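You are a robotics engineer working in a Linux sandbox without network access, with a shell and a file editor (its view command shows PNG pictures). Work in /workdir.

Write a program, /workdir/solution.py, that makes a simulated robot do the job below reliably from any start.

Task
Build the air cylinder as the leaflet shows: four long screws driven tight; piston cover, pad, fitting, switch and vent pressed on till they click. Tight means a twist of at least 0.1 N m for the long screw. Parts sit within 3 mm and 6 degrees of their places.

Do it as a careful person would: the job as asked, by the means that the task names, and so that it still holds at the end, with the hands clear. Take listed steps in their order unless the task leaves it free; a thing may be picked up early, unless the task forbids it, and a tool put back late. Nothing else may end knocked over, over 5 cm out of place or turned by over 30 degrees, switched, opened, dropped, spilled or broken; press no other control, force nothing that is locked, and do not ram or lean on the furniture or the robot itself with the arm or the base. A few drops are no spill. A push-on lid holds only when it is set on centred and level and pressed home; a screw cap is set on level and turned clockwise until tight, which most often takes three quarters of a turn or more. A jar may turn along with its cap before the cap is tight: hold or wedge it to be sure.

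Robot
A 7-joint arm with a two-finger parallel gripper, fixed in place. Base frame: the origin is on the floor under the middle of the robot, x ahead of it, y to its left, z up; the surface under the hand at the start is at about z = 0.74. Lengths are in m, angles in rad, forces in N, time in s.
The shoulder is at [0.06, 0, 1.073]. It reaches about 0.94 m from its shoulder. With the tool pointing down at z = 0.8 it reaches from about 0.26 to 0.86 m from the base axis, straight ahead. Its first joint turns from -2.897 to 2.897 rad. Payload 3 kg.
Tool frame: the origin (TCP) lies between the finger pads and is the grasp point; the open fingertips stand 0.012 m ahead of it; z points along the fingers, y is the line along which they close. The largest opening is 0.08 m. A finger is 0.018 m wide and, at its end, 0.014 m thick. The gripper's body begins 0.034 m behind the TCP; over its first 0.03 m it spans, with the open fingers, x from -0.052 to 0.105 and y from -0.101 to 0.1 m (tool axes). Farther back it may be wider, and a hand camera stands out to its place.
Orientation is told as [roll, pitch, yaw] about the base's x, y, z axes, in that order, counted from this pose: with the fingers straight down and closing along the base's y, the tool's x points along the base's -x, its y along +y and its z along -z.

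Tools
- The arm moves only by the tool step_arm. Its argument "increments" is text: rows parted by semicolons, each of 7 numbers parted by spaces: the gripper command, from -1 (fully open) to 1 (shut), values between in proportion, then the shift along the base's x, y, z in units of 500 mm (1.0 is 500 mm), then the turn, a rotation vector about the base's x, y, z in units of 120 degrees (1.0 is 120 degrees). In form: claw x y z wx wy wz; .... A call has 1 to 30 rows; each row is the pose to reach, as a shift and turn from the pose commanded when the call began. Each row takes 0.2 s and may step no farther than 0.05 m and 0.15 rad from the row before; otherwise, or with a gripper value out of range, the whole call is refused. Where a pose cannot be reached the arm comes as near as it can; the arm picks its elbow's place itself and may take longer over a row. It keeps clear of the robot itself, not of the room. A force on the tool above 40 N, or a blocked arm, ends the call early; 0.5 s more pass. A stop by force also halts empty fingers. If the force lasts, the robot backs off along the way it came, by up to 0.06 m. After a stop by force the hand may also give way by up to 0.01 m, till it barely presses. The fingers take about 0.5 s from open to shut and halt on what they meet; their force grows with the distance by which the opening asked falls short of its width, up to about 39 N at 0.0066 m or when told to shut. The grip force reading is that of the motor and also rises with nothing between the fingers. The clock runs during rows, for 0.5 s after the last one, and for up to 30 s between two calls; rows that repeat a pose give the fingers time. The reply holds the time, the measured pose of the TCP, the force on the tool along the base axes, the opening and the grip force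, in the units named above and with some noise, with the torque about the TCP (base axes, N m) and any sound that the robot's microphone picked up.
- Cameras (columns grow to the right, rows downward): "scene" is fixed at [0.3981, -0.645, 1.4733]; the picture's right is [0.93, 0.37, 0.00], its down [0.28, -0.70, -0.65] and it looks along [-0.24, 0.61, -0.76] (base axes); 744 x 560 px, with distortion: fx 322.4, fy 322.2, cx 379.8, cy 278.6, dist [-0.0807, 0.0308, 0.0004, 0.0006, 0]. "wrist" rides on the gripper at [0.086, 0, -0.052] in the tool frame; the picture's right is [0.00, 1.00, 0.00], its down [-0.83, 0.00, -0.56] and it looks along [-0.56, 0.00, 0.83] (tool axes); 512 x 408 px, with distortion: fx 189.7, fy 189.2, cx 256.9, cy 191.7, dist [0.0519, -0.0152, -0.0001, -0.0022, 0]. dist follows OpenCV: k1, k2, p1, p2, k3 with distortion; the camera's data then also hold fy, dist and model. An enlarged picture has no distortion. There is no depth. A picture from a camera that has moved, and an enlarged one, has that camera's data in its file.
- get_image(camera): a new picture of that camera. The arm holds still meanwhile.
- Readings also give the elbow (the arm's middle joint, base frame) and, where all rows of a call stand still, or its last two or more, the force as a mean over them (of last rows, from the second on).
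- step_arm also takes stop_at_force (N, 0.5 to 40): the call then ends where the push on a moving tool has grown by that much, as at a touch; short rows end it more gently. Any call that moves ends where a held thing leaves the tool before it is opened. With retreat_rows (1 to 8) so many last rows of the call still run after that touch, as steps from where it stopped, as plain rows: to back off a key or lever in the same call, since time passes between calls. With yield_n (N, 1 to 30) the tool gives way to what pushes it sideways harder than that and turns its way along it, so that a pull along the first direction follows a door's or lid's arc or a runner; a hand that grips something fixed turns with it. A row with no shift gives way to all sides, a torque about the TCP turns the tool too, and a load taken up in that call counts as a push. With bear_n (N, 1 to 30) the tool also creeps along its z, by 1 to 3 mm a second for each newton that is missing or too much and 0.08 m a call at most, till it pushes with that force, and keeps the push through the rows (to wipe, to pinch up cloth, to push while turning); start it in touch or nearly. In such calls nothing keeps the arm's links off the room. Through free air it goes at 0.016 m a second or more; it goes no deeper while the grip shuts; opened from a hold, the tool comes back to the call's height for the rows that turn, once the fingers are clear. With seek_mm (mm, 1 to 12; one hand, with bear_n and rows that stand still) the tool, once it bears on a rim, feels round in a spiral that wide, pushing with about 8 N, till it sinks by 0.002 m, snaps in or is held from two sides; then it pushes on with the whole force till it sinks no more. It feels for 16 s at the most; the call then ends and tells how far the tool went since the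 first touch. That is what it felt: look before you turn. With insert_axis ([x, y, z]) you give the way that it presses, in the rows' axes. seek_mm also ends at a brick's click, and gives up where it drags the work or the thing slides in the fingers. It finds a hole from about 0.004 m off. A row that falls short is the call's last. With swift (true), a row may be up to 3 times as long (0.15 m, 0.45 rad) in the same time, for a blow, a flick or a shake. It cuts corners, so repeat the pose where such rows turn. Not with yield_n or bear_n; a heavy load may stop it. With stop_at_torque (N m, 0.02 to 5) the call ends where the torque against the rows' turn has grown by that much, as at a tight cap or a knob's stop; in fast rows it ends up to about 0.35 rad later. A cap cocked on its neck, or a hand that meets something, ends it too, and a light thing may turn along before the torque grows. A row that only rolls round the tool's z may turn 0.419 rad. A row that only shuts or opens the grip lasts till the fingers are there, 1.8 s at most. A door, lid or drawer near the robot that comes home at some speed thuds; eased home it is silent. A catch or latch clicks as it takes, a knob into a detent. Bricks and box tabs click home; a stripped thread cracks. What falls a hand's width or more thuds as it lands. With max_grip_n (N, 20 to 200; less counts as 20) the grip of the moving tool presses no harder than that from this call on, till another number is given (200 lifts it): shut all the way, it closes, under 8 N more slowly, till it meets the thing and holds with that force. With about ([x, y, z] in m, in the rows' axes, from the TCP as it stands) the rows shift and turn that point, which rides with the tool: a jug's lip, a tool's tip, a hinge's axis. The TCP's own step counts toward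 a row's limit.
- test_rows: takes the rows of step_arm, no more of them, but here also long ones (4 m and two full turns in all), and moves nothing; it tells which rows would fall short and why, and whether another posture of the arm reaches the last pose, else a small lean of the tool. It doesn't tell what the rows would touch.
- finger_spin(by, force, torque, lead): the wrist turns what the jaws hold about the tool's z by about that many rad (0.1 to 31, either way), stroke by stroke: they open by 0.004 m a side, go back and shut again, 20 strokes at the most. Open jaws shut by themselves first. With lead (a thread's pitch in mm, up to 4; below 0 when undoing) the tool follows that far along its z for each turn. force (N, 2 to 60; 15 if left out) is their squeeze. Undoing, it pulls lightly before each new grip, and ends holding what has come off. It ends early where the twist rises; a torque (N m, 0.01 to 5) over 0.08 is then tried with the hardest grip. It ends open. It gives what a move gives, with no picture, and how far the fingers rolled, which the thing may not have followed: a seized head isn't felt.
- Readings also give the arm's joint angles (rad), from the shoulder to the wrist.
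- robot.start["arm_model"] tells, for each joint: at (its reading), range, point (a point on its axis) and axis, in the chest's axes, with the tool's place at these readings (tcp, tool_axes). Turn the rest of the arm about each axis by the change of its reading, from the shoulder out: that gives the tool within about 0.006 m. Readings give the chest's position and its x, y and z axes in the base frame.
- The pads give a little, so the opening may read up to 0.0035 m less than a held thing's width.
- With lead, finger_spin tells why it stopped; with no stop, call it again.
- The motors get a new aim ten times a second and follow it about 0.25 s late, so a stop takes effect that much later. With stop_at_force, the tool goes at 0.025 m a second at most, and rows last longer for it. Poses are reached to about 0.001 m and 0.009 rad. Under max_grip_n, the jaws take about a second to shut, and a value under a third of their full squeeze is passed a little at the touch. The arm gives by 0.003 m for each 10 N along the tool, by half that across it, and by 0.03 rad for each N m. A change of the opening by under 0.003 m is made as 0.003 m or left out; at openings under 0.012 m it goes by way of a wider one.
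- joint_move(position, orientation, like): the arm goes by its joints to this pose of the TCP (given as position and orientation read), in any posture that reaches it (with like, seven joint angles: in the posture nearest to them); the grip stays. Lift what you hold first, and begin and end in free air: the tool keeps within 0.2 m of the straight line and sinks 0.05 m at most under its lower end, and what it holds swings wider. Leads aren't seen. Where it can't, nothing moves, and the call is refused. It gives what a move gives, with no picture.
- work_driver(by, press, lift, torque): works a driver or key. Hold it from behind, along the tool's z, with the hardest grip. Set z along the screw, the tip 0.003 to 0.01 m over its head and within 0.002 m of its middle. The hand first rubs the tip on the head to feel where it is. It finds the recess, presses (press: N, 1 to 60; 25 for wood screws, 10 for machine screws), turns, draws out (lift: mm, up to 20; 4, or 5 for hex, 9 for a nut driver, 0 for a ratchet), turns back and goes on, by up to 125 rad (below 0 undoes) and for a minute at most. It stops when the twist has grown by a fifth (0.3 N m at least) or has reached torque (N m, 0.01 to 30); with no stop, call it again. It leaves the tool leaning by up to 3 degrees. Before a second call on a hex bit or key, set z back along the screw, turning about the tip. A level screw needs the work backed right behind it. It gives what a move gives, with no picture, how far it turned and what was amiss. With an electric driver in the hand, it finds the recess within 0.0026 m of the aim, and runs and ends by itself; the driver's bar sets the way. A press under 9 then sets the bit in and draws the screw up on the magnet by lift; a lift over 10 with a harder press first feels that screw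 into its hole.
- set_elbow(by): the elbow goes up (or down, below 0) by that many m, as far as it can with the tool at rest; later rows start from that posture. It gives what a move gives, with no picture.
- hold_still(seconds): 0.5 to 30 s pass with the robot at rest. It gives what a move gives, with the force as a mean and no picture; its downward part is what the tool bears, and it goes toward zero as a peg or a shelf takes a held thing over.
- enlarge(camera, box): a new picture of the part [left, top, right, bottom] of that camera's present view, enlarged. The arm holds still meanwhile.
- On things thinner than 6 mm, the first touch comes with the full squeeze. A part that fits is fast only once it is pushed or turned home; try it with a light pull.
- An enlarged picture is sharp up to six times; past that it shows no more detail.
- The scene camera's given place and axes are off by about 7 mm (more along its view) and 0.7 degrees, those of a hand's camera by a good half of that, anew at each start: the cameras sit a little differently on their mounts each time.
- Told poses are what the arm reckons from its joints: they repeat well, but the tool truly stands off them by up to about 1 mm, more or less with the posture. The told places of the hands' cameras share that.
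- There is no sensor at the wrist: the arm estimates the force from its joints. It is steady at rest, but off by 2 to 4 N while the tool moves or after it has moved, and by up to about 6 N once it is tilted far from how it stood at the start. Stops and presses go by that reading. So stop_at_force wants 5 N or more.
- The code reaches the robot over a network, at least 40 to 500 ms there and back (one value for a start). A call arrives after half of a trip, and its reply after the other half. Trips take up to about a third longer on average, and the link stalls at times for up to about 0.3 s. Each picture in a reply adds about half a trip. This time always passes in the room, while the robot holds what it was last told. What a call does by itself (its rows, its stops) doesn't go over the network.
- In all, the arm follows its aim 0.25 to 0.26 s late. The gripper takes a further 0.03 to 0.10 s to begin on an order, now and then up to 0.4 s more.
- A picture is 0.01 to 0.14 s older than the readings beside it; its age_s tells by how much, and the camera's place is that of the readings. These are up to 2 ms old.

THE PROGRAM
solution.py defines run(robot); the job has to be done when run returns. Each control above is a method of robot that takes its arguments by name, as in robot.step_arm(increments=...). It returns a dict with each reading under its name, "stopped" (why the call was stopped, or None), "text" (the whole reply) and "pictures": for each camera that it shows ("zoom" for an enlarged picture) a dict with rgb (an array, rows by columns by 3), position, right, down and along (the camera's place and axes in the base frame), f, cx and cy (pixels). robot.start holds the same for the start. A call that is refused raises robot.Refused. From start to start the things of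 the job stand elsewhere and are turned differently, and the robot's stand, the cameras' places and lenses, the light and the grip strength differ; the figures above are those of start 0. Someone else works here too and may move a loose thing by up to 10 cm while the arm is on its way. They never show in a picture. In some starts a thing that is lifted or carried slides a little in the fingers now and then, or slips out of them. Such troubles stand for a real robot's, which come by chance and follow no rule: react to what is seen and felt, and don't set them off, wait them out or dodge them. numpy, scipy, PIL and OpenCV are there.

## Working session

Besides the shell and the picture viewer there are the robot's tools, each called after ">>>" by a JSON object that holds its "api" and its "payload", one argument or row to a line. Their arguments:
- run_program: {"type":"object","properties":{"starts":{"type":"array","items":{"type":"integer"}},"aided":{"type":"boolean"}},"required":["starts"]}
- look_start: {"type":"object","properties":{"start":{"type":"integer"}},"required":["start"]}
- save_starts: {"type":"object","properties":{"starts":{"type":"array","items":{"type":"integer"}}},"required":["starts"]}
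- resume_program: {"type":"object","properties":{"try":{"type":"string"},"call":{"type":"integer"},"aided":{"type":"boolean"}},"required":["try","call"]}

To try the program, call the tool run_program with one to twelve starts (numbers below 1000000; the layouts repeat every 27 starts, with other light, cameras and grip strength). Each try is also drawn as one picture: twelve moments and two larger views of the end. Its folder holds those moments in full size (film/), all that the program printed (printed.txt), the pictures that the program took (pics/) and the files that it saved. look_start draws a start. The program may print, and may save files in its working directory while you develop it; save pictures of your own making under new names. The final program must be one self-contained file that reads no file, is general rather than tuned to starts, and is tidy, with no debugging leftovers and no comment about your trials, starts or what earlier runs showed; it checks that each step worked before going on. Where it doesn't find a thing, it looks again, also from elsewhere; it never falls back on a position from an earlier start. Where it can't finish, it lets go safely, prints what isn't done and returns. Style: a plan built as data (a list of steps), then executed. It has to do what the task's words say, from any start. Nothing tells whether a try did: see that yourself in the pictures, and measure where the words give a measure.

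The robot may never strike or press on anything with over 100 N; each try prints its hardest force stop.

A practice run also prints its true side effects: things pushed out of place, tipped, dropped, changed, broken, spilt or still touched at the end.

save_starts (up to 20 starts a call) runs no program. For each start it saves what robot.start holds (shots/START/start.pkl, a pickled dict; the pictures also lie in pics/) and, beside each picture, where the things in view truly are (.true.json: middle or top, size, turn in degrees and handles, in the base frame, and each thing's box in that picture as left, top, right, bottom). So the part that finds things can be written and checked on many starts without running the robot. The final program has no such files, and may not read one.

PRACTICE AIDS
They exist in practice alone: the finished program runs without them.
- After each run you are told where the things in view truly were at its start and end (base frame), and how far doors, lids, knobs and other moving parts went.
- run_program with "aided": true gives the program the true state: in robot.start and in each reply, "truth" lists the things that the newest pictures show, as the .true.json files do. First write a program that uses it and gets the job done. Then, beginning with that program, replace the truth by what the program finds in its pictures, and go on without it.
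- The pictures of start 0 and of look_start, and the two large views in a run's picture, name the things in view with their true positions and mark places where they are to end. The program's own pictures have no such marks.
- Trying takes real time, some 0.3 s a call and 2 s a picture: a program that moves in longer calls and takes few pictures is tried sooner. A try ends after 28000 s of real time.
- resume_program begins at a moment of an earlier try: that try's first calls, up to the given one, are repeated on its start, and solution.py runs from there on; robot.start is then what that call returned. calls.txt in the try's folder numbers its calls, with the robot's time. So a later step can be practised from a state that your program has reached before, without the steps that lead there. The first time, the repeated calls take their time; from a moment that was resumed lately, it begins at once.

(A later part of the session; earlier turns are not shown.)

>>> {"api": "run_program", "payload": {
  "starts": [137,139,142,145,147,149,150,151,153,154,156,157]
}}

```text
start 137: the program ran to its end; ended at 877 s after 561 calls; force stops 0; side effects: none; picture: runs/033_start137/film.png
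truly, at the start (base frame, m): piston rod middle [0.214, 0.53, 0.753], turned 119.0 degrees; piston seal middle [0.417, 0.365, 0.744], turned -125.0 degrees; magnet ring middle [0.198, 0.614, 0.744], turned 63.0 degrees; piston seal middle [0.521, 0.525, 0.744], turned 136.0 degrees; return spring middle [0.323, 0.717, 0.76], turned -81.0 degrees; bumper ring middle [0.263, 0.442, 0.744], turned 12.0 degrees; barrel gasket middle [0.355, 0.414, 0.758], turned -47.0 degrees; cylinder barrel middle [0.482, 0.244, 0.79], turned 93.0 degrees; front cap middle [0.607, 0.084, 0.752], turned 136.0 degrees; rod bush middle [0.615, 0.44, 0.751], turned -30.0 degrees; wiper ring middle [0.811, -0.045, 0.744], turned 118.0 degrees; piston cover middle [0.139, 0.511, 0.744], turned -136.0 degrees; stopper pad middle [0.715, 0.307, 0.751], turned 137.0 degrees; air fitting middle [0.305, 0.524, 0.748], turned -39.0 degrees; vent filter middle [0.54, 0.648, 0.748], turned -15.0 degrees; piston switch middle [0.42, 0.526, 0.775], turned -42.0 degrees
truly, at the end (base frame, m): barrel gasket middle [0.541, 0.357, 0.776], turned -72.0 degrees; cylinder barrel middle [0.541, 0.357, 0.828], turned 87.0 degrees; front cap middle [0.552, 0.368, 0.884], turned -45.0 degrees; rod bush middle [0.541, 0.357, 0.89], turned 109.0 degrees; wiper ring middle [0.541, 0.357, 0.905], turned -163.0 degrees; stopper pad middle [0.541, 0.357, 0.93], turned -159.0 degrees; air fitting middle [0.578, 0.32, 0.781], turned 15.0 degrees; vent filter middle [0.574, 0.389, 0.906], turned 164.0 degrees; piston switch middle [0.506, 0.392, 0.787], turned 134.0 degrees; long screw middle [0.511, 0.357, 0.833], turned -81.0 degrees; long screw middle [0.541, 0.327, 0.833], turned -62.0 degrees; long screw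 middle [0.571, 0.357, 0.833], turned -103.0 degrees; long screw middle [0.541, 0.387, 0.833], turned -148.0 degrees; electric cross screwdriver middle [0.791, 0.193, 0.899], turned -47.0 degrees; leaflet middle [0.684, 0.648, 0.873], turned -55.0 degrees; way bar (green end pushed in: it drives in; red: o middle [0.788, 0.191, 0.848], slid to 0.005 (shut -0.005, open 0.005)
truly, parts that move: way bar (green end pushed in: it drives in; red: o slides from -5 (shut) to 5 (open) mm: 5 at the start, 5 to 5 on the way, 5 at the end
While trying to put the magnet in its place: things about the magnet are not where they were.
While trying to put the long screw in its place: the long screw has gone astray.
real 1948 s {'joint_move': [76.0, 241.0], 'enlarge': [138.0, 166.0], 'step_arm': [347.0, 941.0]} cpu 175

start 139: the program ran to its end; ended at 819 s after 515 calls; force stops 0; side effects: none; picture: runs/033_start139/film.png
truly, at the start (base frame, m): piston rod middle [0.427, 0.562, 0.818], turned 165.0 degrees; piston seal middle [0.6, 0.322, 0.744], turned 70.0 degrees; magnet ring middle [0.231, 0.431, 0.744], turned -41.0 degrees; piston seal middle [0.327, 0.818, 0.744], turned 50.0 degrees; return spring middle [0.067, 0.602, 0.76], turned -47.0 degrees; bumper ring middle [0.35, 0.72, 0.744], turned 15.0 degrees; barrel gasket middle [0.338, 0.429, 0.758], turned -22.0 degrees; cylinder barrel middle [0.642, 0.386, 0.79], turned 56.0 degrees; front cap middle [0.485, 0.201, 0.753], turned 88.0 degrees; rod bush middle [0.672, -0.024, 0.751], turned 115.0 degrees; wiper ring middle [0.719, 0.3, 0.744], turned 67.0 degrees; piston cover middle [0.362, 0.628, 0.744], turned 48.0 degrees; stopper pad middle [0.577, 0.051, 0.751], turned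 -125.0 degrees; air fitting middle [0.521, 0.455, 0.748], turned 3.0 degrees; vent filter middle [0.188, 0.537, 0.748], turned 11.0 degrees; piston switch middle [0.301, 0.524, 0.775], turned -53.0 degrees
truly, at the end (base frame, m): piston rod middle [0.47, 0.357, 0.852], turned 153.0 degrees; barrel gasket middle [0.47, 0.357, 0.776], turned -33.0 degrees; cylinder barrel middle [0.47, 0.357, 0.828], turned 71.0 degrees; front cap middle [0.481, 0.368, 0.884], turned -45.0 degrees; rod bush middle [0.672, -0.024, 0.751], turned 115.0 degrees; wiper ring middle [0.666, 0.385, 0.744], turned 66.0 degrees; stopper pad middle [0.577, 0.051, 0.751], turned -125.0 degrees; air fitting middle [0.507, 0.32, 0.781], turned -121.0 degrees; vent filter middle [0.188, 0.537, 0.748], turned 11.0 degrees; piston switch middle [0.435, 0.392, 0.787], turned -45.0 degrees; long screw middle [0.47, 0.327, 0.839], turned -14.0 degrees; long screw middle [0.682, 0.11, 0.807], turned -62.0 degrees; long screw middle [0.441, 0.357, 0.839], turned 26.0 degrees; electric cross screwdriver middle [0.66, 0.239, 0.899], turned -46.0 degrees; way bar (green end pushed in: it drives in; red: o middle [0.657, 0.235, 0.848], slid to 0.005 (shut -0.005, open 0.005); cross screwdriver middle [0.72, 0.179, 0.841], turned -42.0 degrees
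truly, parts that move: way bar (green end pushed in: it drives in; red: o slides from -5 (shut) to 5 (open) mm: 5 at the start, 5 to 5 on the way, 5 at the end
While trying to put the spring in its place: things about the spring are not where they were.
While trying to put the long screw in its place: the long screw does not go in.
While trying to put the long screw in its place: the hand cannot get at the long screw.
While trying to put the long screw in its place: the hand cannot get at the long screw.
While trying to put the long screw in its place: the hand cannot get at the long screw.
While trying to put the long screw in its place: the hand cannot get at the long screw.
While trying to put the long screw in its place: the hand cannot get at the long screw.
While trying to put the long screw in its place: the hand cannot get at the long screw.
While trying to put the long screw in its place: the hand cannot get at the long screw.
While trying to put the long screw in its place: the hand cannot get at the long screw.
While trying to put the long screw in its place: the hand cannot get at the long screw.
While trying to put the long screw in its place: the hand cannot get at the long screw.
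EXC Traceback (most recent call last):
  File "solution.py", line 2533, in run
    job.do(step)
    ~~~~~~^^^^^^
  File "solution.py", line 2448, in do
    raise DeadEnd(f"could not {step}")
<run_path>.DeadEnd: could not put the long screw in its place

real 1627 s {'joint_move': [92.0, 293.0], 'enlarge': [151.0, 186.0], 'step_arm': [272.0, 589.0]} cpu 182

start 142: the program ran to its end; ended at 900 s after 494 calls; force stops 0; side effects: none; picture: runs/033_start142/film.png
truly, at the start (base frame, m): piston rod middle [0.577, 0.189, 0.818], turned 105.0 degrees; piston seal middle [0.599, -0.022, 0.744], turned -167.0 degrees; magnet ring middle [0.52, -0.217, 0.744], turned 9.0 degrees; piston seal middle [0.863, 0.259, 0.744], turned -128.0 degrees; return spring middle [0.788, 0.17, 0.76], turned 109.0 degrees; bumper ring middle [0.572, 0.088, 0.744], turned 107.0 degrees; barrel gasket middle [0.516, -0.005, 0.758], turned -75.0 degrees; cylinder barrel middle [0.596, -0.637, 0.79], turned -92.0 degrees; front cap middle [0.641, -0.312, 0.756], turned 156.0 degrees; rod bush middle [0.484, -0.637, 0.751], turned -90.0 degrees; wiper ring middle [0.773, -0.294, 0.744], turned 6.0 degrees; piston cover middle [0.521, 0.259, 0.744], turned -77.0 degrees; stopper pad middle [0.507, -0.469, 0.751], turned 46.0 degrees; air fitting middle [0.539, -0.095, 0.748], turned 127.0 degrees; vent filter middle [0.643, -0.031, 0.748], turned -5.0 degrees; piston switch middle [0.699, -0.006, 0.775], turned -92.0 degrees
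truly, at the end (base frame, m): piston rod middle [0.635, -0.18, 0.852], turned 69.0 degrees; barrel gasket middle [0.634, -0.18, 0.776], turned -89.0 degrees; cylinder barrel middle [0.635, -0.18, 0.828], turned -27.0 degrees; front cap middle [0.65, -0.18, 0.884], turned -90.0 degrees; rod bush middle [0.635, -0.18, 0.89], turned -48.0 degrees; wiper ring middle [0.635, -0.18, 0.905], turned 102.0 degrees; stopper pad middle [0.635, -0.18, 0.93], turned 32.0 degrees; air fitting middle [0.635, -0.232, 0.781], turned -136.0 degrees; vent filter middle [0.681, -0.18, 0.906], turned -60.0 degrees; piston switch middle [0.635, -0.13, 0.787], turned 90.0 degrees; long screw middle [0.614, -0.159, 0.833], turned -133.0 degrees; long screw middle [0.656, -0.159, 0.833], turned -95.0 degrees; long screw middle [0.614, -0.201, 0.833], turned -85.0 degrees; long screw middle [0.656, -0.201, 0.833], turned -122.0 degrees; leaflet middle [0.922, -0.053, 0.873], turned -91.0 degrees; electric cross screwdriver middle [0.801, -0.482, 0.899], turned -89.0 degrees
real 1852 s {'joint_move': [66.0, 255.0], 'enlarge': [126.0, 177.0], 'step_arm': [302.0, 913.0]} cpu 138

start 145: the program ran to its end; ended at 823 s after 531 calls; force stops 0; side effects: none; picture: runs/033_start145/film.png
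truly, at the start (base frame, m): piston rod middle [0.415, 0.609, 0.818], turned 20.0 degrees; piston seal middle [0.388, 0.671, 0.744], turned 162.0 degrees; magnet ring middle [0.238, 0.577, 0.744], turned 90.0 degrees; piston seal middle [0.326, 0.284, 0.744], turned -149.0 degrees; return spring middle [0.284, 0.397, 0.76], turned -4.0 degrees; bumper ring middle [0.21, 0.44, 0.744], turned -49.0 degrees; barrel gasket middle [0.383, 0.355, 0.758], turned -51.0 degrees; cylinder barrel middle [0.686, 0.188, 0.79], turned -152.0 degrees; front cap middle [0.496, 0.164, 0.752], turned -36.0 degrees; rod bush middle [0.791, -0.156, 0.751], turned 143.0 degrees; wiper ring middle [0.542, 0.102, 0.744], turned 27.0 degrees; piston cover middle [0.654, 0.349, 0.744], turned 102.0 degrees; stopper pad middle [0.933, -0.038, 0.751], turned 168.0 degrees; air fitting middle [0.312, 0.629, 0.748], turned 39.0 degrees; vent filter middle [0.235, 0.489, 0.748], turned -104.0 degrees; piston switch middle [0.479, 0.41, 0.775], turned -47.0 degrees
truly, at the end (base frame, m): barrel gasket middle [0.576, 0.251, 0.776], turned -69.0 degrees; cylinder barrel middle [0.576, 0.251, 0.828], turned -138.0 degrees; front cap middle [0.587, 0.262, 0.884], turned -45.0 degrees; rod bush middle [0.576, 0.251, 0.89], turned 173.0 degrees; wiper ring middle [0.576, 0.251, 0.905], turned 47.0 degrees; stopper pad middle [0.576, 0.251, 0.93], turned -141.0 degrees; air fitting middle [0.613, 0.214, 0.781], turned -120.0 degrees; vent filter middle [0.609, 0.283, 0.906], turned 102.0 degrees; piston switch middle [0.541, 0.286, 0.787], turned 135.0 degrees; long screw middle [0.547, 0.251, 0.833], turned -95.0 degrees; long screw middle [0.576, 0.281, 0.833], turned -37.0 degrees; long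 screw middle [0.576, 0.221, 0.833], turned -36.0 degrees; long screw middle [0.606, 0.251, 0.833], turned -78.0 degrees; leaflet middle [0.703, 0.521, 0.873], turned -50.0 degrees; electric cross screwdriver middle [0.891, 0.158, 0.899], turned -23.0 degrees; cap rest middle [0.64, 0.081, 0.746], turned -45.0 degrees
While trying to put the piston cover in its place: things about the piston cover are not where they were.
real 1884 s {'joint_move': [71.0, 244.0], 'enlarge': [137.0, 159.0], 'step_arm': [323.0, 893.0]} cpu 171

start 147: the program ran to its end; ended at 1015 s after 549 calls; force stops 0; side effects: none; picture: runs/033_start147/film.png
truly, at the start (base frame, m): piston rod middle [0.214, 0.641, 0.818], turned -28.0 degrees; piston seal middle [0.31, 0.418, 0.744], turned 94.0 degrees; magnet ring middle [0.121, 0.71, 0.744], turned -160.0 degrees; piston seal middle [0.397, 0.743, 0.744], turned 55.0 degrees; return spring middle [0.059, 0.751, 0.76], turned -158.0 degrees; bumper ring middle [0.172, 0.614, 0.744], turned -127.0 degrees; barrel gasket middle [0.252, 0.572, 0.758], turned -35.0 degrees; cylinder barrel middle [0.424, 0.654, 0.79], turned -127.0 degrees; front cap middle [0.604, 0.481, 0.752], turned -102.0 degrees; rod bush middle [0.578, 0.143, 0.751], turned 1.0 degrees; wiper ring middle [0.731, 0.196, 0.744], turned 158.0 degrees; piston cover middle [0.154, 0.542, 0.744], turned 75.0 degrees; stopper pad middle [0.705, 0.098, 0.751], turned -128.0 degrees; air fitting middle [0.103, 0.776, 0.748], turned 82.0 degrees; vent filter middle [0.254, 0.468, 0.748], turned 89.0 degrees; piston switch middle [0.299, 0.675, 0.775], turned -48.0 degrees
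truly, at the end (base frame, m): piston rod middle [0.399, 0.498, 0.852], turned -44.0 degrees; cylinder barrel middle [0.4, 0.499, 0.828], turned -134.0 degrees; front cap middle [0.41, 0.509, 0.884], turned -45.0 degrees; rod bush middle [0.4, 0.498, 0.89], turned 15.0 degrees; wiper ring middle [0.399, 0.498, 0.905], turned -112.0 degrees; stopper pad middle [0.399, 0.498, 0.93], turned -62.0 degrees; air fitting middle [0.436, 0.462, 0.781], turned 31.0 degrees; vent filter middle [0.432, 0.531, 0.906], turned -15.0 degrees; piston switch middle [0.364, 0.534, 0.787], turned 135.0 degrees; long screw middle [0.429, 0.498, 0.833], turned -89.0 degrees; long screw middle [0.4, 0.469, 0.833], turned -37.0 degrees; long screw middle [0.37, 0.498, 0.833], turned -96.0 degrees; long screw middle [0.4, 0.528, 0.833], turned -33.0 degrees; electric cross screwdriver middle [0.709, 0.391, 0.899], turned -33.0 degrees; gasket rest middle [0.252, 0.572, 0.748], turned -35.0 degrees; leaflet middle [0.555, 0.783, 0.873], turned -46.0 degrees
real 2074 s {'joint_move': [76.0, 264.0], 'enlarge': [138.0, 176.0], 'step_arm': [335.0, 975.0]} cpu 217

start 149: the program ran to its end; ended at 368 s after 221 calls; force stops 0; side effects: none; picture: runs/033_start149/film.png
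truly, at the start (base frame, m): piston rod middle [0.203, 0.438, 0.826], turned 27.0 degrees; piston seal middle [0.463, 0.239, 0.744], turned 120.0 degrees; magnet ring middle [0.399, 0.206, 0.744], turned -163.0 degrees; piston seal middle [0.524, 0.49, 0.744], turned -46.0 degrees; return spring middle [0.469, 0.567, 0.76], turned -111.0 degrees; bumper ring middle [0.407, 0.403, 0.744], turned 55.0 degrees; barrel gasket middle [0.306, 0.362, 0.758], turned -45.0 degrees; cylinder barrel middle [0.568, 0.433, 0.79], turned 25.0 degrees; front cap middle [0.6, 0.232, 0.756], turned -104.0 degrees; rod bush middle [0.807, -0.041, 0.751], turned 119.0 degrees; wiper ring middle [0.664, 0.346, 0.744], turned -120.0 degrees; piston cover middle [0.215, 0.437, 0.744], turned -128.0 degrees; stopper pad middle [0.794, -0.11, 0.751], turned -160.0 degrees; air fitting middle [0.385, 0.32, 0.748], turned 32.0 degrees; vent filter middle [0.358, 0.239, 0.748], turned -95.0 degrees; piston switch middle [0.356, 0.496, 0.775], turned -34.0 degrees
truly, at the end (base frame, m): piston rod middle [0.203, 0.438, 0.826], turned 27.0 degrees; piston seal middle [0.463, 0.239, 0.744], turned 120.0 degrees; magnet ring middle [0.399, 0.206, 0.744], turned -163.0 degrees; piston seal middle [0.524, 0.49, 0.744], turned -46.0 degrees; return spring middle [0.469, 0.567, 0.76], turned -111.0 degrees; bumper ring middle [0.407, 0.403, 0.744], turned 55.0 degrees; barrel gasket middle [0.506, 0.322, 0.776], turned -71.0 degrees; cylinder barrel middle [0.568, 0.433, 0.79], turned 25.0 degrees; front cap middle [0.6, 0.232, 0.756], turned -104.0 degrees; rod bush middle [0.807, -0.041, 0.751], turned 119.0 degrees; wiper ring middle [0.664, 0.346, 0.744], turned -120.0 degrees; piston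 cover middle [0.215, 0.437, 0.744], turned -128.0 degrees; stopper pad middle [0.794, -0.11, 0.751], turned -160.0 degrees; air fitting middle [0.542, 0.285, 0.781], turned -122.0 degrees; vent filter middle [0.358, 0.239, 0.748], turned -95.0 degrees; piston switch middle [0.47, 0.357, 0.787], turned -45.0 degrees
While trying to put the rod in its place: the hand cannot get at the rod.
While trying to put the rod in its place: the hand cannot get at the rod.
While trying to put the rod in its place: the hand cannot get at the rod.
While trying to put the rod in its place: the hand cannot get at the rod.
While trying to put the rod in its place: the hand cannot get at the rod.
While trying to put the rod in its place: the hand cannot get at the rod.
While trying to put the rod in its place: the hand cannot get at the rod.
While trying to put the rod in its place: the hand cannot get at the rod.
While trying to put the rod in its place: the hand cannot get at the rod.
While trying to put the rod in its place: the hand cannot get at the rod.
EXC Traceback (most recent call last):
  File "solution.py", line 2533, in run
    job.do(step)
    ~~~~~~^^^^^^
  File "solution.py", line 2448, in do
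    raise DeadEnd(f"could not {step}")
<run_path>.DeadEnd: could not put the rod in its place

real 888 s {'joint_move': [85.0, 195.0], 'enlarge': [91.0, 111.0], 'step_arm': [45.0, 63.0]} cpu 126

start 150: the program ran to its end; ended at 750 s after 493 calls; force stops 0; side effects: none; picture: runs/033_start150/film.png
truly, at the start (base frame, m): piston rod middle [0.632, 0.378, 0.818], turned 98.0 degrees; piston seal middle [0.366, 0.365, 0.744], turned 53.0 degrees; magnet ring middle [0.426, 0.193, 0.744], turned -87.0 degrees; piston seal middle [0.324, 0.301, 0.744], turned -124.0 degrees; return spring middle [0.465, 0.545, 0.76], turned 47.0 degrees; bumper ring middle [0.275, 0.446, 0.744], turned 176.0 degrees; barrel gasket middle [0.462, 0.286, 0.758], turned -57.0 degrees; cylinder barrel middle [0.722, 0.281, 0.79], turned 104.0 degrees; front cap middle [0.489, 0.145, 0.752], turned 36.0 degrees; rod bush middle [0.742, -0.001, 0.751], turned -130.0 degrees; wiper ring middle [0.62, 0.084, 0.744], turned -104.0 degrees; piston cover middle [0.54, 0.504, 0.744], turned 106.0 degrees; stopper pad middle [0.738, -0.109, 0.751], turned -102.0 degrees; air fitting middle [0.336, 0.425, 0.748], turned 54.0 degrees; vent filter middle [0.567, 0.38, 0.748], turned -96.0 degrees; piston switch middle [0.506, 0.4, 0.775], turned -45.0 degrees
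truly, at the end (base frame, m): piston rod middle [0.612, 0.216, 0.852], turned 80.0 degrees; cylinder barrel middle [0.612, 0.216, 0.828], turned 96.0 degrees; front cap middle [0.623, 0.226, 0.884], turned -45.0 degrees; rod bush middle [0.612, 0.216, 0.89], turned -74.0 degrees; wiper ring middle [0.612, 0.216, 0.905], turned -130.0 degrees; stopper pad middle [0.612, 0.216, 0.93], turned -63.0 degrees; air fitting middle [0.648, 0.179, 0.781], turned -105.0 degrees; vent filter middle [0.644, 0.248, 0.906], turned -47.0 degrees; piston switch middle [0.576, 0.251, 0.787], turned -46.0 degrees; long screw middle [0.582, 0.216, 0.833], turned -77.0 degrees; long screw middle [0.612, 0.245, 0.833], turned -9.0 degrees; long screw middle [0.612, 0.186, 0.833], turned -18.0 degrees; long screw middle [0.641, 0.216, 0.833], turned -64.0 degrees; leaflet middle [0.77, 0.49, 0.873], turned -42.0 degrees; gasket rest middle [0.462, 0.286, 0.748], turned -57.0 degrees; electric cross screwdriver middle [0.955, 0.157, 0.899], turned -76.0 degrees
real 1686 s {'joint_move': [65.0, 235.0], 'enlarge': [125.0, 146.0], 'step_arm': [303.0, 767.0]} cpu 144

start 151: the program ran to its end; ended at 896 s after 550 calls; force stops 0; side effects: none; picture: runs/033_start151/film.png
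truly, at the start (base frame, m): piston rod middle [0.183, 0.658, 0.818], turned 30.0 degrees; piston seal middle [0.516, 0.493, 0.744], turned 154.0 degrees; magnet ring middle [0.424, 0.226, 0.744], turned -76.0 degrees; piston seal middle [0.271, 0.77, 0.744], turned 102.0 degrees; return spring middle [0.402, 0.592, 0.76], turned -93.0 degrees; bumper ring middle [0.405, 0.333, 0.744], turned -142.0 degrees; barrel gasket middle [0.371, 0.398, 0.758], turned -39.0 degrees; cylinder barrel middle [0.679, 0.257, 0.79], turned 116.0 degrees; front cap middle [0.632, 0.405, 0.752], turned 16.0 degrees; rod bush middle [0.615, 0.105, 0.751], turned -152.0 degrees; wiper ring middle [0.519, 0.242, 0.744], turned -180.0 degrees; piston cover middle [0.491, 0.569, 0.744], turned 141.0 degrees; stopper pad middle [0.788, -0.037, 0.751], turned 34.0 degrees; air fitting middle [0.147, 0.494, 0.748], turned 85.0 degrees; vent filter middle [0.452, 0.284, 0.748], turned 98.0 degrees; piston switch middle [0.345, 0.498, 0.775], turned -54.0 degrees
truly, at the end (base frame, m): cylinder barrel middle [0.541, 0.357, 0.828], turned 115.0 degrees; front cap middle [0.552, 0.368, 0.884], turned -45.0 degrees; rod bush middle [0.541, 0.357, 0.89], turned -84.0 degrees; wiper ring middle [0.541, 0.357, 0.905], turned -159.0 degrees; stopper pad middle [0.541, 0.357, 0.93], turned 128.0 degrees; air fitting middle [0.578, 0.32, 0.781], turned -121.0 degrees; vent filter middle [0.574, 0.389, 0.906], turned 106.0 degrees; piston switch middle [0.506, 0.392, 0.787], turned 135.0 degrees; long screw middle [0.541, 0.387, 0.833], turned -35.0 degrees; long screw middle [0.571, 0.357, 0.833], turned -96.0 degrees; long screw middle [0.541, 0.327, 0.833], turned -25.0 degrees; long screw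 middle [0.511, 0.357, 0.833], turned -87.0 degrees; electric cross screwdriver middle [0.828, 0.225, 0.899], turned -61.0 degrees; leaflet middle [0.671, 0.636, 0.873], turned -47.0 degrees; gasket rest middle [0.371, 0.398, 0.748], turned -39.0 degrees; cap rest middle [0.605, 0.187, 0.746], turned -45.0 degrees
While trying to put the spring in its place: things about the spring are not where they were.
real 2024 s {'joint_move': [75.0, 258.0], 'enlarge': [139.0, 162.0], 'step_arm': [336.0, 975.0]} cpu 205

start 153: the program ran to its end; ended at 461 s after 244 calls; force stops 0; side effects: none; picture: runs/033_start153/film.png
truly, at the start (base frame, m): piston rod middle [0.207, 0.455, 0.818], turned -21.0 degrees; piston seal middle [0.16, 0.562, 0.744], turned -164.0 degrees; magnet ring middle [0.398, 0.317, 0.744], turned 109.0 degrees; piston seal middle [0.193, 0.494, 0.744], turned 57.0 degrees; return spring middle [0.132, 0.62, 0.76], turned -54.0 degrees; bumper ring middle [0.23, 0.698, 0.744], turned -168.0 degrees; barrel gasket middle [0.349, 0.385, 0.758], turned -42.0 degrees; cylinder barrel middle [0.446, 0.269, 0.79], turned 136.0 degrees; front cap middle [0.637, 0.379, 0.755], turned -167.0 degrees; rod bush middle [0.629, 0.097, 0.751], turned 180.0 degrees; wiper ring middle [0.744, -0.004, 0.744], turned 145.0 degrees; piston cover middle [0.284, 0.427, 0.744], turned -141.0 degrees; stopper pad middle [0.886, 0.13, 0.751], turned 72.0 degrees; air fitting middle [0.405, 0.654, 0.748], turned 112.0 degrees; vent filter middle [0.257, 0.526, 0.748], turned 83.0 degrees; piston switch middle [0.379, 0.497, 0.775], turned -44.0 degrees
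truly, at the end (base frame, m): piston rod middle [0.541, 0.357, 0.852], turned -63.0 degrees; piston seal middle [0.541, 0.357, 0.801], turned 157.0 degrees; magnet ring middle [0.398, 0.317, 0.744], turned 109.0 degrees; piston seal middle [0.541, 0.357, 0.793], turned 15.0 degrees; return spring middle [0.132, 0.62, 0.76], turned -54.0 degrees; bumper ring middle [0.23, 0.698, 0.744], turned -168.0 degrees; barrel gasket middle [0.541, 0.357, 0.776], turned -79.0 degrees; cylinder barrel middle [0.411, 0.626, 0.79], turned 146.0 degrees; front cap middle [0.637, 0.379, 0.755], turned -167.0 degrees; rod bush middle [0.629, 0.097, 0.751], turned 180.0 degrees; wiper ring middle [0.744, -0.004, 0.744], turned 145.0 degrees; piston cover middle [0.284, 0.427, 0.744], turned -141.0 degrees; stopper pad middle [0.886, 0.13, 0.751], turned 72.0 degrees; air fitting middle [0.578, 0.32, 0.781], turned -89.0 degrees; vent filter middle [0.502, 0.541, 0.748], turned -1.0 degrees; piston switch middle [0.506, 0.392, 0.787], turned -45.0 degrees
While trying to put the seal in its place: the fingers cannot get at the top of the seal.
While trying to put the seal in its place: the barrel has gone astray.
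While trying to put the seal in its place: the seal is stuck above its seat.
While trying to put the seal in its place: the hand cannot get at the seal.
While trying to put the seal in its place: the hand cannot get at the seal.
While trying to put the seal in its place: the hand cannot get at the seal.
While trying to put the seal in its place: the hand cannot get at the seal.
While trying to put the seal in its place: the hand cannot get at the seal.
While trying to put the seal in its place: the hand cannot get at the seal.
While trying to put the seal in its place: the hand cannot get at the seal.
EXC Traceback (most recent call last):
  File "solution.py", line 2533, in run
    job.do(step)
    ~~~~~~^^^^^^
  File "solution.py", line 2448, in do
    raise DeadEnd(f"could not {step}")
<run_path>.DeadEnd: could not put the seal in its place

real 1040 s {'joint_move': [61.0, 169.0], 'enlarge': [76.0, 98.0], 'step_arm': [107.0, 181.0]} cpu 140

start 154: the program ran to its end; ended at 920 s after 546 calls; force stops 0; side effects: none; picture: runs/033_start154/film.png
truly, at the start (base frame, m): piston rod middle [0.388, 0.412, 0.818], turned 35.0 degrees; piston seal middle [0.283, 0.512, 0.744], turned -11.0 degrees; magnet ring middle [0.563, 0.186, 0.744], turned -42.0 degrees; piston seal middle [0.729, 0.286, 0.744], turned 152.0 degrees; return spring middle [0.365, 0.486, 0.76], turned -65.0 degrees; bumper ring middle [0.325, 0.392, 0.744], turned 71.0 degrees; barrel gasket middle [0.436, 0.362, 0.758], turned -44.0 degrees; cylinder barrel middle [0.794, 0.183, 0.79], turned -149.0 degrees; front cap middle [0.532, 0.236, 0.755], turned 12.0 degrees; rod bush middle [0.657, -0.009, 0.751], turned -128.0 degrees; wiper ring middle [0.568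, 0.114, 0.744], turned 142.0 degrees; piston cover middle [0.23, 0.569, 0.744], turned 27.0 degrees; stopper pad middle [0.866, -0.148, 0.751], turned 7.0 degrees; air fitting middle [0.725, 0.435, 0.748], turned 34.0 degrees; vent filter middle [0.658, 0.425, 0.748], turned -101.0 degrees; piston switch middle [0.54, 0.527, 0.775], turned -31.0 degrees
truly, at the end (base frame, m): piston rod middle [0.612, 0.286, 0.852], turned 15.0 degrees; barrel gasket middle [0.612, 0.286, 0.776], turned -13.0 degrees; cylinder barrel middle [0.612, 0.287, 0.828], turned -133.0 degrees; front cap middle [0.623, 0.298, 0.884], turned -45.0 degrees; rod bush middle [0.657, -0.009, 0.751], turned -128.0 degrees; wiper ring middle [0.568, 0.114, 0.744], turned 142.0 degrees; stopper pad middle [0.866, -0.148, 0.751], turned 7.0 degrees; air fitting middle [0.648, 0.249, 0.781], turned -92.0 degrees; piston switch middle [0.576, 0.322, 0.787], turned -45.0 degrees; long screw middle [0.582, 0.286, 0.839], turned -5.0 degrees; long screw middle [0.995, 0.001, 0.744], turned 106.0 degrees; long screw middle [0.612, 0.257, 0.839], turned 29.0 degrees; parts block middle [0.476, 0.565, 0.751], turned -31.0 degrees
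While trying to move aside the parts that would be hard to get at: things about the fitting are not where they were.
While trying to put the long screw in its place: the long screw does not go in.
While trying to put the long screw in its place: the long screw does not go in.
While trying to put the long screw in its place: the hand cannot get at the long screw.
While trying to put the long screw in its place: the hand cannot get at the long screw.
While trying to put the long screw in its place: the hand cannot get at the long screw.
While trying to put the long screw in its place: the hand cannot get at the long screw.
While trying to put the long screw in its place: the hand cannot get at the long screw.
While trying to put the long screw in its place: the hand cannot get at the long screw.
While trying to put the long screw in its place: the hand cannot get at the long screw.
While trying to put the long screw in its place: the hand cannot get at the long screw.
While trying to put the long screw in its place: the hand cannot get at the long screw.
While trying to put the long screw in its place: the hand cannot get at the long screw.
EXC Traceback (most recent call last):
  File "solution.py", line 2533, in run
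    job.do(step)
    ~~~~~~^^^^^^
  File "solution.py", line 2448, in do
    raise DeadEnd(f"could not {step}")
<run_path>.DeadEnd: could not put the long screw in its place

real 1843 s {'joint_move': [94.0, 289.0], 'enlarge': [165.0, 222.0], 'step_arm': [286.0, 710.0]} cpu 191

start 156: the program ran to its end; ended at 1088 s after 628 calls; force stops 0; side effects: none; picture: runs/033_start156/film.png
truly, at the start (base frame, m): piston rod middle [0.187, 0.349, 0.818], turned 84.0 degrees; piston seal middle [0.233, 0.523, 0.744], turned -163.0 degrees; magnet ring middle [0.281, 0.304, 0.744], turned -120.0 degrees; piston seal middle [0.668, 0.24, 0.744], turned 143.0 degrees; return spring middle [0.454, 0.261, 0.76], turned 67.0 degrees; bumper ring middle [0.546, 0.558, 0.744], turned 2.0 degrees; barrel gasket middle [0.389, 0.191, 0.758], turned -62.0 degrees; cylinder barrel middle [0.523, 0.298, 0.79], turned 93.0 degrees; front cap middle [0.535, 0.103, 0.755], turned 3.0 degrees; rod bush middle [0.728, 0.171, 0.751], turned -96.0 degrees; wiper ring middle [0.762, -0.208, 0.744], turned -88.0 degrees; piston cover middle [0.234, 0.415, 0.744], turned 110.0 degrees; stopper pad middle [0.672, -0.118, 0.751], turned -135.0 degrees; air fitting middle [0.447, 0.456, 0.748], turned -53.0 degrees; vent filter middle [0.329, 0.281, 0.748], turned 104.0 degrees; piston switch middle [0.432, 0.383, 0.775], turned -32.0 degrees
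truly, at the end (base frame, m): piston rod middle [0.576, 0.18, 0.852], turned 29.0 degrees; barrel gasket middle [0.576, 0.18, 0.776], turned -108.0 degrees; cylinder barrel middle [0.576, 0.18, 0.828], turned 61.0 degrees; front cap middle [0.587, 0.191, 0.884], turned -45.0 degrees; rod bush middle [0.728, 0.171, 0.751], turned -96.0 degrees; wiper ring middle [0.762, -0.208, 0.744], turned -88.0 degrees; stopper pad middle [0.672, -0.118, 0.751], turned -135.0 degrees; air fitting middle [0.613, 0.143, 0.781], turned -105.0 degrees; vent filter middle [0.329, 0.281, 0.748], turned 104.0 degrees; piston switch middle [0.541, 0.216, 0.787], turned -45.0 degrees; long screw middle [0.547, 0.18, 0.839], turned -21.0 degrees; long screw middle [0.576, 0.15, 0.839], turned 14.0 degrees; long screw middle [0.868, -0.222, 0.744], turned -132.0 degrees; electric cross screwdriver middle [0.835, 0.003, 0.899], turned -32.0 degrees; cross screwdriver middle [0.907, -0.04, 0.841], turned -32.0 degrees; way bar (green end pushed in: it drives in; red: o middle [0.832, -0.001, 0.848], slid to 0.005 (shut -0.005, open 0.005)
truly, parts that move: way bar (green end pushed in: it drives in; red: o slides from -5 (shut) to 5 (open) mm: 5 at the start, 5 to 5 on the way, 5 at the end
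While trying to put the switch in its place: the switch has gone astray.
While trying to put the long screw in its place: the long screw does not go in.
While trying to put the long screw in its place: things about the long screw are not where they were.
While trying to put the long screw in its place: things about the long screw are not where they were.
While trying to put the long screw in its place: things about the long screw are not where they were.
While trying to put the long screw in its place: the hand cannot get at the long screw.
While trying to put the long screw in its place: things about the long screw are not where they were.
While trying to put the long screw in its place: things about the long screw are not where they were.
While trying to put the long screw in its place: the long screw has gone astray.
While trying to put the long screw in its place: the hand cannot get at the long screw.
While trying to put the long screw in its place: the hand cannot get at the long screw.
While trying to put the long screw in its place: the hand cannot get at the long screw.
EXC Traceback (most recent call last):
  File "solution.py", line 2533, in run
    job.do(step)
    ~~~~~~^^^^^^
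  File "solution.py", line 2448, in do
    raise DeadEnd(f"could not {step}")
<run_path>.DeadEnd: could not put the long screw in its place

real 2052 s {'joint_move': [150.0, 452.0], 'enlarge': [203.0, 268.0], 'step_arm': [275.0, 632.0]} cpu 259

start 157: the program ran to its end; ended at 413 s after 226 calls; force stops 0; side effects: none; picture: runs/033_start157/film.png
truly, at the start (base frame, m): piston rod middle [0.472, 0.421, 0.753], turned 52.0 degrees; piston seal middle [0.522, 0.072, 0.744], turned -66.0 degrees; magnet ring middle [0.638, 0.408, 0.744], turned 121.0 degrees; piston seal middle [0.144, 0.534, 0.744], turned 127.0 degrees; return spring middle [0.242, 0.518, 0.76], turned -37.0 degrees; bumper ring middle [0.515, 0.164, 0.744], turned 20.0 degrees; barrel gasket middle [0.445, 0.218, 0.758], turned -32.0 degrees; cylinder barrel middle [0.701, 0.33, 0.79], turned 115.0 degrees; front cap middle [0.585, 0.118, 0.753], turned 123.0 degrees; rod bush middle [0.725, 0.171, 0.751], turned -159.0 degrees; wiper ring middle [0.647, -0.03, 0.744], turned 56.0 degrees; piston cover middle [0.396, 0.643, 0.744], turned -66.0 degrees; stopper pad middle [0.932, -0.115, 0.751], turned -152.0 degrees; air fitting middle [0.164, 0.561, 0.748], turned 93.0 degrees; vent filter middle [0.618, 0.371, 0.748], turned -127.0 degrees; piston switch middle [0.419, 0.379, 0.775], turned -57.0 degrees
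truly, at the end (base frame, m): piston rod middle [0.577, 0.251, 0.852], turned -71.0 degrees; piston seal middle [0.522, 0.072, 0.744], turned -66.0 degrees; magnet ring middle [0.577, 0.251, 0.801], turned -50.0 degrees; piston seal middle [0.576, 0.251, 0.793], turned 75.0 degrees; return spring middle [0.242, 0.518, 0.76], turned -37.0 degrees; bumper ring middle [0.515, 0.164, 0.744], turned 20.0 degrees; barrel gasket middle [0.576, 0.251, 0.776], turned -31.0 degrees; cylinder barrel middle [0.701, 0.33, 0.79], turned 115.0 degrees; front cap middle [0.3, 0.615, 0.752], turned 90.0 degrees; rod bush middle [0.725, 0.171, 0.751], turned -159.0 degrees; wiper ring middle [0.647, -0.03, 0.744], turned 56.0 degrees; piston cover middle [0.396, 0.643, 0.744], turned -66.0 degrees; air fitting middle [0.613, 0.214, 0.781], turned -48.0 degrees; vent filter middle [0.618, 0.371, 0.748], turned -127.0 degrees; piston switch middle [0.541, 0.286, 0.787], turned 134.0 degrees; long screw middle [0.732, 0.065, 0.815], turned -33.0 degrees
While trying to put the seal in its place: the hand cannot get at the seal.
While trying to put the seal in its place: the hand cannot get at the seal.
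While trying to put the seal in its place: the hand cannot get at the seal.
While trying to put the seal in its place: the hand cannot get at the seal.
While trying to put the seal in its place: the hand cannot get at the seal.
While trying to put the seal in its place: the hand cannot get at the seal.
While trying to put the seal in its place: the hand cannot get at the seal.
While trying to put the seal in its place: the hand cannot get at the seal.
While trying to put the seal in its place: the hand cannot get at the seal.
While trying to put the seal in its place: the hand cannot get at the seal.
EXC Traceback (most recent call last):
  File "solution.py", line 2533, in run
    job.do(step)
    ~~~~~~^^^^^^
  File "solution.py", line 2448, in do
    raise DeadEnd(f"could not {step}")
<run_path>.DeadEnd: could not put the seal in its place

real 1094 s {'joint_move': [50.0, 160.0], 'enlarge': [67.0, 82.0], 'step_arm': [109.0, 190.0]} cpu 196
```

```bash
cd /workdir; for s in 139 154 156; do echo "=== $s"; grep -n "plan front cap" -A200 runs/033_start$s/log.txt | grep -v "  confirm\|  found\|STATE\|rehearsed" | cut -d- -f2- | cut -c1-175 | head -48; done
```

```text
=== 139
0.01]
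 514.9 grip front cap short=-0.04 opening=57.70 width=57.60
 521.5 aim rank=0.00 support=0.49 moved=[-0.21 0.26 0.60] turned=0.29 shift=[-0.47 -0.19 -0.06] #50
 524.6 aim rank=0.00 support=0.54 moved=[-0.15 0.35 0.80] turned=0.49 shift=[-0.62 0.12 -0.82] #51
 527.6 lowered short=0.41 fall=0.73 force=[0.30 -0.10 0.00]
 530.5 locate front cap score=0.68 off=[0.45 0.30 0.73] lean=0.14 yaw=0.12 shift=[-0.26 -0.09 0.05] #52
 530.5 plan long screw cost=[0.11 1.20] fall=19.10 tilt=[-0.00 -0.01]
 545.5 grip long screw short=-0.12 opening=4.20 width=6.00
 552.1 aim rank=0.00 support=0.58 moved=[-0.13 0.06 -0.17] turned=0.10 shift=[0.19 0.13 0.26] #54
 554.3 aim rank=0.00 support=0.66 moved=[0.00 -0.00 -0.24] turned=0.11 shift=[-0.02 0.31 0.12] #55
 561.1 lowered short=-0.86 fall=19.10 force=[-0.50 0.10 1.20]
 563.9 locate long screw score=0.81 off=[0.04 -0.07 -0.16] lean=0.11 yaw=0.00 shift=[-0.51 0.03 -0.66] #56
 563.9 plan long screw cost=[0.28 1.21] fall=19.10 tilt=[0.00 -0.00]
 572.0   nearby long screw here=0.24 there=0.18 shift=[-65.26 -135.58 -0.03]
 572.0   nearby long screw here=0.27 there=0.39 shift=[-0.14 0.79 -0.10]
 579.9 grip long screw short=-0.58 opening=4.20 width=6.00
 587.6 aim rank=0.00 support=0.72 moved=[-0.09 -0.06 0.41] turned=0.23 shift=[-0.30 0.34 0.09] #58
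 589.7 aim rank=0.00 support=0.69 moved=[0.02 -0.01 0.44] turned=0.19 shift=[-0.08 0.12 -0.02] #59
 596.4 lowered short=-0.30 fall=19.10 force=[-0.80 -0.50 2.20]
 598.9 locate long screw score=0.49 off=[-0.06 -0.08 -0.42] lean=0.65 yaw=0.00 shift=[-0.17 -0.20 0.83] #60
 598.9 plan long screw cost=[0.66 1.22] fall=19.10 tilt=[-0.00 -0.00]
 612.5 grip long screw short=0.44 opening=4.20 width=6.00
 617.8 aim rank=0.00 support=0.71 moved=[0.23 -0.05 0.39] turned=0.08 shift=[-0.22 0.05 0.11] #62
 619.9 aim rank=1.00 support=0.72 moved=[2.28 0.02 0.46] turned=2.10 shift=[-0.02 0.11 0.19] #63
 622.9    step_arm: stopped=stopped in row 3: the force on the tool changed by as much a F=[0.20 -0.20 1.40] 
 624.4    step_arm: stopped=stopped in row 4: the force on the tool changed by as much a F=[-0.20 -0.50 2.30] 
 624.4 lowered short=103.93 fall=19.10 force=[-0.20 -0.50 2.30]
 626.3 aim rank=0.00 support=0.73 moved=[0.11 0.06 -0.10] turned=0.14 shift=[-0.07 0.26 0.25] #64
 628.5 aim rank=0.00 support=0.73 moved=[-0.16 -0.02 -0.06] turned=0.09 shift=[-0.13 0.13 0.31] #65
 631.6    step_arm: stopped=stopped in row 3: the force on the tool changed by as much a F=[-0.10 0.90 1.80] 
 633.1    step_arm: stopped=stopped in row 4: the force on the tool changed by as much a F=[-0.90 0.50 2.20] 
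 633.1 lowered short=104.31 fall=18.96 force=[-0.90 0.50 2.20]
 635.5 aim rank=0.00 support=0.70 moved=[0.07 -0.00 -0.17] turned=0.11 shift=[-0.13 0.09 0.10] #66
 637.6 aim rank=0.00 support=0.72 moved=[-0.06 -0.03 -0.17] turned=0.01 shift=[-0.15 0.17 0.04] #67
 640.7    step_arm: stopped=stopped in row 3: the force on the tool changed by as much a F=[-0.20 0.00 2.40] 
 642.1    step_arm: stopped=stopped in row 4: the force on the tool changed by as much a F=[-0.60 -0.30 2.30] 
 642.1 lowered short=104.68 fall=18.96 force=[-0.60 -0.30 2.30]
 644.3 aim rank=0.00 support=0.72 moved=[-0.01 0.01 -0.23] turned=0.12 shift=[-0.09 0.10 0.20] #68
 646.4 aim rank=0.00 support=0.73 moved=[-0.24 -0.05 -0.20] turned=0.07 shift=[-0.24 0.38 0.30] #69
 649.5    step_arm: stopped=stopped in row 3: the force on the tool changed by as much a F=[-0.50 1.10 2.50] 
 650.9    step_arm: stopped=stopped in row 4: the force on the tool changed by as much a F=[-0.10 0.90 3.30] 
 650.9 lowered short=104.15 fall=18.96 force=[-0.10 0.90 3.30]
 653.1 aim rank=1.00 support=0.67 moved=[0.95 -0.04 -0.38] turned=1.25 shift=[0.04 0.24 -0.02] #70
 655.3 aim rank=0.00 support=0.71 moved=[0.18 -0.03 -0.01] turned=0.14 shift=[-0.13 0.07 0.10] #71
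 658.4    step_arm: stopped=stopped in row 3: the force on the tool changed by as much a F=[0.90 -0.20 2.20] 
 659.8    step_arm: stopped=stopped in row 4: the force on the tool changed by as much a F=[0.20 -0.30 2.10] 
 659.8 lowered short=104.49 fall=18.96 force=[0.20 -0.30 2.10]
 661.9 aim rank=0.00 support=0.71 moved=[0.50 0.00 -0.09] turned=0.43 shift=[-0.09 0.01 0.06] #72
=== 154
210: 496.5 plan front cap cost=[0.19 0.65] fall=0.41 tilt=[15.00 15.00]
 508.2 grip front cap short=-0.28 opening=57.70 width=57.60
 512.9 aim rank=1.00 support=0.49 moved=[-2.40 -0.20 4.35] turned=0.84 shift=[-0.23 0.39 -0.10] #48
 516.1 aim rank=0.00 support=0.55 moved=[-0.02 0.01 0.03] turned=0.10 shift=[-0.24 -0.18 -0.15] #49
 519.5 lowered short=0.12 fall=0.41 force=[1.40 -0.80 -1.30]
 522.4 locate front cap score=0.60 off=[-0.31 0.23 0.22] lean=0.39 yaw=0.36 shift=[-0.10 0.10 -0.12] #50
 522.4 plan long screw cost=[0.00 1.18] fall=19.10 tilt=[-0.00 -0.01]
 533.1 grip long screw short=0.14 opening=4.10 width=6.00
 541.1 aim rank=0.00 support=0.51 moved=[-0.00 0.06 0.08] turned=0.07 shift=[0.08 0.29 -0.26] #52
 543.5 aim rank=0.00 support=0.50 moved=[0.23 -0.10 0.01] turned=0.17 shift=[0.16 0.22 -0.30] #53
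 550.0 lowered short=-0.95 fall=19.10 force=[-0.40 0.10 0.70]
 552.9 locate long screw score=0.80 off=[-0.04 0.03 -0.02] lean=0.12 yaw=0.00 shift=[0.05 0.17 -0.98] #54
 552.9 plan long screw cost=[0.00 1.24] fall=19.10 tilt=[-0.00 0.00]
 565.8 grip long screw short=-0.03 opening=4.10 width=6.00
 572.8 aim rank=0.00 support=0.56 moved=[0.09 -0.31 0.77] turned=0.32 shift=[-0.13 0.29 -0.16] #56
 575.1 aim rank=1.00 support=0.54 moved=[2.24 -0.35 0.77] turned=2.00 shift=[-0.14 0.21 -0.18] #57
 578.5    step_arm: stopped=stopped in row 3: the force on the tool changed by as much a F=[1.00 -0.40 2.10] 
 580.1    step_arm: stopped=stopped in row 4: the force on the tool changed by as much a F=[1.30 0.80 1.70] 
 580.1 lowered short=104.62 fall=19.10 force=[1.30 0.80 1.70]
 582.6 aim rank=0.00 support=0.54 moved=[0.30 0.02 0.17] turned=0.13 shift=[-0.10 0.05 -0.22] #58
 584.8 aim rank=0.00 support=0.57 moved=[0.23 -0.02 0.21] turned=0.07 shift=[-0.08 0.05 -0.19] #59
 587.5    step_arm: stopped=stopped in row 4: the force on the tool changed by as much a F=[0.80 1.40 2.50] 
 589.1    step_arm: stopped=stopped in row 4: the force on the tool changed by as much a F=[1.00 2.30 2.80] 
 589.1 lowered short=104.30 fall=18.82 force=[1.00 2.30 2.80]
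 591.4 aim rank=0.00 support=0.51 moved=[0.22 -0.01 0.35] turned=0.02 shift=[-0.09 0.21 -0.13] #60
 593.8 aim rank=0.00 support=0.57 moved=[0.05 -0.01 0.06] turned=0.07 shift=[0.02 0.08 -0.15] #61
 597.2    step_arm: stopped=stopped in row 3: the force on the tool changed by as much a F=[2.20 1.00 2.60] 
 598.9    step_arm: stopped=stopped in row 4: the force on the tool changed by as much a F=[1.40 2.10 3.00] 
 598.9 lowered short=104.22 fall=18.82 force=[1.40 2.10 3.00]
 601.3 aim rank=0.00 support=0.55 moved=[0.09 0.04 -0.02] turned=0.09 shift=[0.01 0.05 -0.21] #62
 603.6 aim rank=0.00 support=0.55 moved=[-0.01 -0.04 -0.00] turned=0.03 shift=[0.29 0.23 -0.04] #63
 607.1    step_arm: stopped=stopped in row 4: the force on the tool changed by as much a F=[1.40 1.30 2.50] 
 608.8    step_arm: stopped=stopped in row 4: the force on the tool changed by as much a F=[0.60 1.10 3.00] 
 608.8 lowered short=104.37 fall=18.82 force=[0.60 1.10 3.00]
 611.2 aim rank=0.00 support=0.57 moved=[0.19 0.03 0.19] turned=0.06 shift=[0.23 0.23 -0.05] #64
 613.5 aim rank=0.00 support=0.56 moved=[-0.01 -0.03 0.03] turned=0.03 shift=[0.14 0.16 -0.15] #65
 616.9    step_arm: stopped=stopped in row 4: the force on the tool changed by as much a F=[1.30 1.10 1.60] 
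 618.6    step_arm: stopped=stopped in row 4: the force on the tool changed by as much a F=[1.40 0.60 1.80] 
 618.6 lowered short=104.25 fall=18.82 force=[1.40 0.60 1.80]
 621.1 aim rank=0.00 support=0.54 moved=[0.07 0.04 -0.07] turned=0.11 shift=[0.07 0.31 -0.10] #66
 623.5 aim rank=0.00 support=0.57 moved=[-0.02 -0.04 -0.06] turned=0.03 shift=[0.05 0.30 -0.05] #67
 627.0    step_arm: stopped=stopped in row 4: the force on the tool changed by as much a F=[0.40 1.80 2.00] 
 628.6    step_arm: stopped=stopped in row 4: the force on the tool changed by as much a F=[0.50 -0.20 2.10] 
 628.6 lowered short=104.43 fall=18.82 force=[0.50 -0.20 2.10]
 629.6 TROUBLE the long screw does not go in 
 642.4 plan long screw cost=[0.00 1.24] fall=19.10 tilt=[0.00 0.00]
 652.8 grip long screw short=0.68 opening=4.00 width=6.00
 658.3 aim rank=0.00 support=0.54 moved=[-0.26 -0.30 -0.23] turned=0.16 shift=[-0.07 0.30 -0.12] #69
=== 156
28.68 -24.99]
 544.3 grip front cap short=0.57 opening=57.70 width=57.60
 551.4 aim rank=1.00 support=0.54 moved=[-2.24 -0.06 1.66] turned=1.76 shift=[0.07 -0.03 0.04] #48
 554.8 aim rank=0.00 support=0.60 moved=[-0.05 0.11 0.04] turned=0.20 shift=[0.06 0.61 0.39] #49
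 558.1 lowered short=-0.24 fall=1.62 force=[2.60 -2.50 -2.40]
 561.0 locate front cap score=0.58 off=[-0.04 0.17 0.27] lean=0.11 yaw=-0.27 shift=[-0.03 -0.14 -0.30] #50
 561.0 plan long screw cost=[0.03 1.19] fall=19.10 tilt=[-0.00 -0.00]
 573.0 grip long screw short=-0.35 opening=3.90 width=6.00
 579.7 aim rank=0.00 support=0.52 moved=[0.10 0.04 0.09] turned=0.09 shift=[-0.17 -0.10 -0.37] #52
 582.1 aim rank=0.00 support=0.54 moved=[0.10 0.01 0.06] turned=0.10 shift=[-0.24 -0.17 -0.56] #53
 589.3 lowered short=0.03 fall=19.10 force=[0.40 -0.80 0.20]
 592.2 locate long screw score=0.82 off=[-0.01 -0.28 -0.16] lean=0.17 yaw=0.00 shift=[-0.19 0.10 -0.27] #54
 592.2 plan long screw cost=[0.04 1.25] fall=19.10 tilt=[-0.00 0.01]
 604.3 grip long screw short=0.15 opening=3.90 width=6.00
 610.4 aim rank=0.00 support=0.59 moved=[0.03 -0.10 0.41] turned=0.13 shift=[-0.12 0.04 -0.34] #56
 612.7 aim rank=0.00 support=0.62 moved=[0.30 -0.04 0.34] turned=0.13 shift=[-0.19 0.17 -0.30] #57
 619.8 lowered short=-0.61 fall=19.10 force=[1.50 -0.40 1.00]
 622.9 locate long screw score=0.51 off=[-0.04 -0.06 -0.31] lean=0.47 yaw=0.00 shift=[-0.02 -0.00 0.04] #58
 622.9 plan long screw cost=[0.17 1.28] fall=19.57 tilt=[5.00 5.01]
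 634.9 grip long screw short=0.23 opening=3.90 width=6.00
 641.8 aim rank=0.00 support=0.51 moved=[0.24 0.02 0.34] turned=0.11 shift=[-0.12 0.02 -0.36] #60
 644.3 aim rank=1.00 support=0.52 moved=[6.16 0.32 0.60] turned=4.58 shift=[-0.06 0.36 -0.39] #61
 647.8    step_arm: stopped=stopped in row 3: the force on the tool changed by as much a F=[0.80 -1.20 0.40] 
 649.4    step_arm: stopped=stopped in row 4: the force on the tool changed by as much a F=[0.00 -1.20 1.30] 
 649.4 lowered short=103.81 fall=19.57 force=[0.00 -1.20 1.30]
 651.8 aim rank=0.00 support=0.58 moved=[0.07 0.08 -0.27] turned=0.18 shift=[-0.04 0.29 -0.24] #62
 654.2 aim rank=0.00 support=0.57 moved=[0.02 0.03 -0.28] turned=0.14 shift=[-0.04 0.22 -0.33] #63
 657.6    step_arm: stopped=stopped in row 3: the force on the tool changed by as much a F=[2.20 -1.20 1.50] 
 659.2    step_arm: stopped=stopped in row 4: the force on the tool changed by as much a F=[1.80 -0.60 0.90] 
 659.2 lowered short=105.46 fall=18.14 force=[1.80 -0.60 0.90]
 661.6 aim rank=0.00 support=0.57 moved=[0.03 0.08 -0.31] turned=0.16 shift=[-0.21 0.31 -0.43] #64
 664.0 aim rank=0.00 support=0.58 moved=[-0.24 0.02 -0.31] turned=0.04 shift=[-0.09 0.21 -0.30] #65
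 667.6    step_arm: stopped=stopped in row 3: the force on the tool changed by as much a F=[0.80 -2.00 -0.80] 
 669.1    step_arm: stopped=stopped in row 4: the force on the tool changed by as much a F=[1.10 -1.90 -1.00] 
 669.1 lowered short=105.67 fall=18.14 force=[1.10 -1.90 -1.00]
 671.6 aim rank=0.00 support=0.55 moved=[-0.07 0.07 -0.19] turned=0.10 shift=[-0.23 0.30 -0.26] #66
 674.0 aim rank=0.00 support=0.60 moved=[-0.09 0.07 -0.27] turned=0.09 shift=[0.14 0.26 -0.40] #67
 677.5    step_arm: stopped=stopped in row 3: the force on the tool changed by as much a F=[1.50 -0.60 1.00] 
 679.0    step_arm: stopped=stopped in row 4: the force on the tool changed by as much a F=[0.70 -0.50 1.40] 
 679.0 lowered short=105.32 fall=18.14 force=[0.70 -0.50 1.40]
 681.4 aim rank=0.00 support=0.57 moved=[0.01 0.03 -0.32] turned=0.18 shift=[-0.04 0.23 -0.45] #68
 683.9 aim rank=0.00 support=0.59 moved=[0.13 0.07 -0.34] turned=0.25 shift=[-0.04 0.15 -0.31] #69
 687.1    step_arm: stopped=stopped in row 3: the force on the tool changed by as much a F=[0.00 -2.00 1.50] 
 688.7    step_arm: stopped=stopped in row 4: the force on the tool changed by as much a F=[-1.10 -1.30 1.50] 
 688.7 lowered short=105.40 fall=18.14 force=[-1.10 -1.30 1.50]
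 691.1 aim rank=0.00 support=0.56 moved=[0.04 0.06 -0.32] turned=0.19 shift=[0.07 0.33 -0.38] #70
 693.7 aim rank=0.00 support=0.57 moved=[0.04 0.08 -0.42] turned=0.21 shift=[0.03 0.07 -0.35] #71
 697.1    step_arm: stopped=stopped in row 3: the force on the tool changed by as much a F=[1.30 -0.90 1.40] 
```

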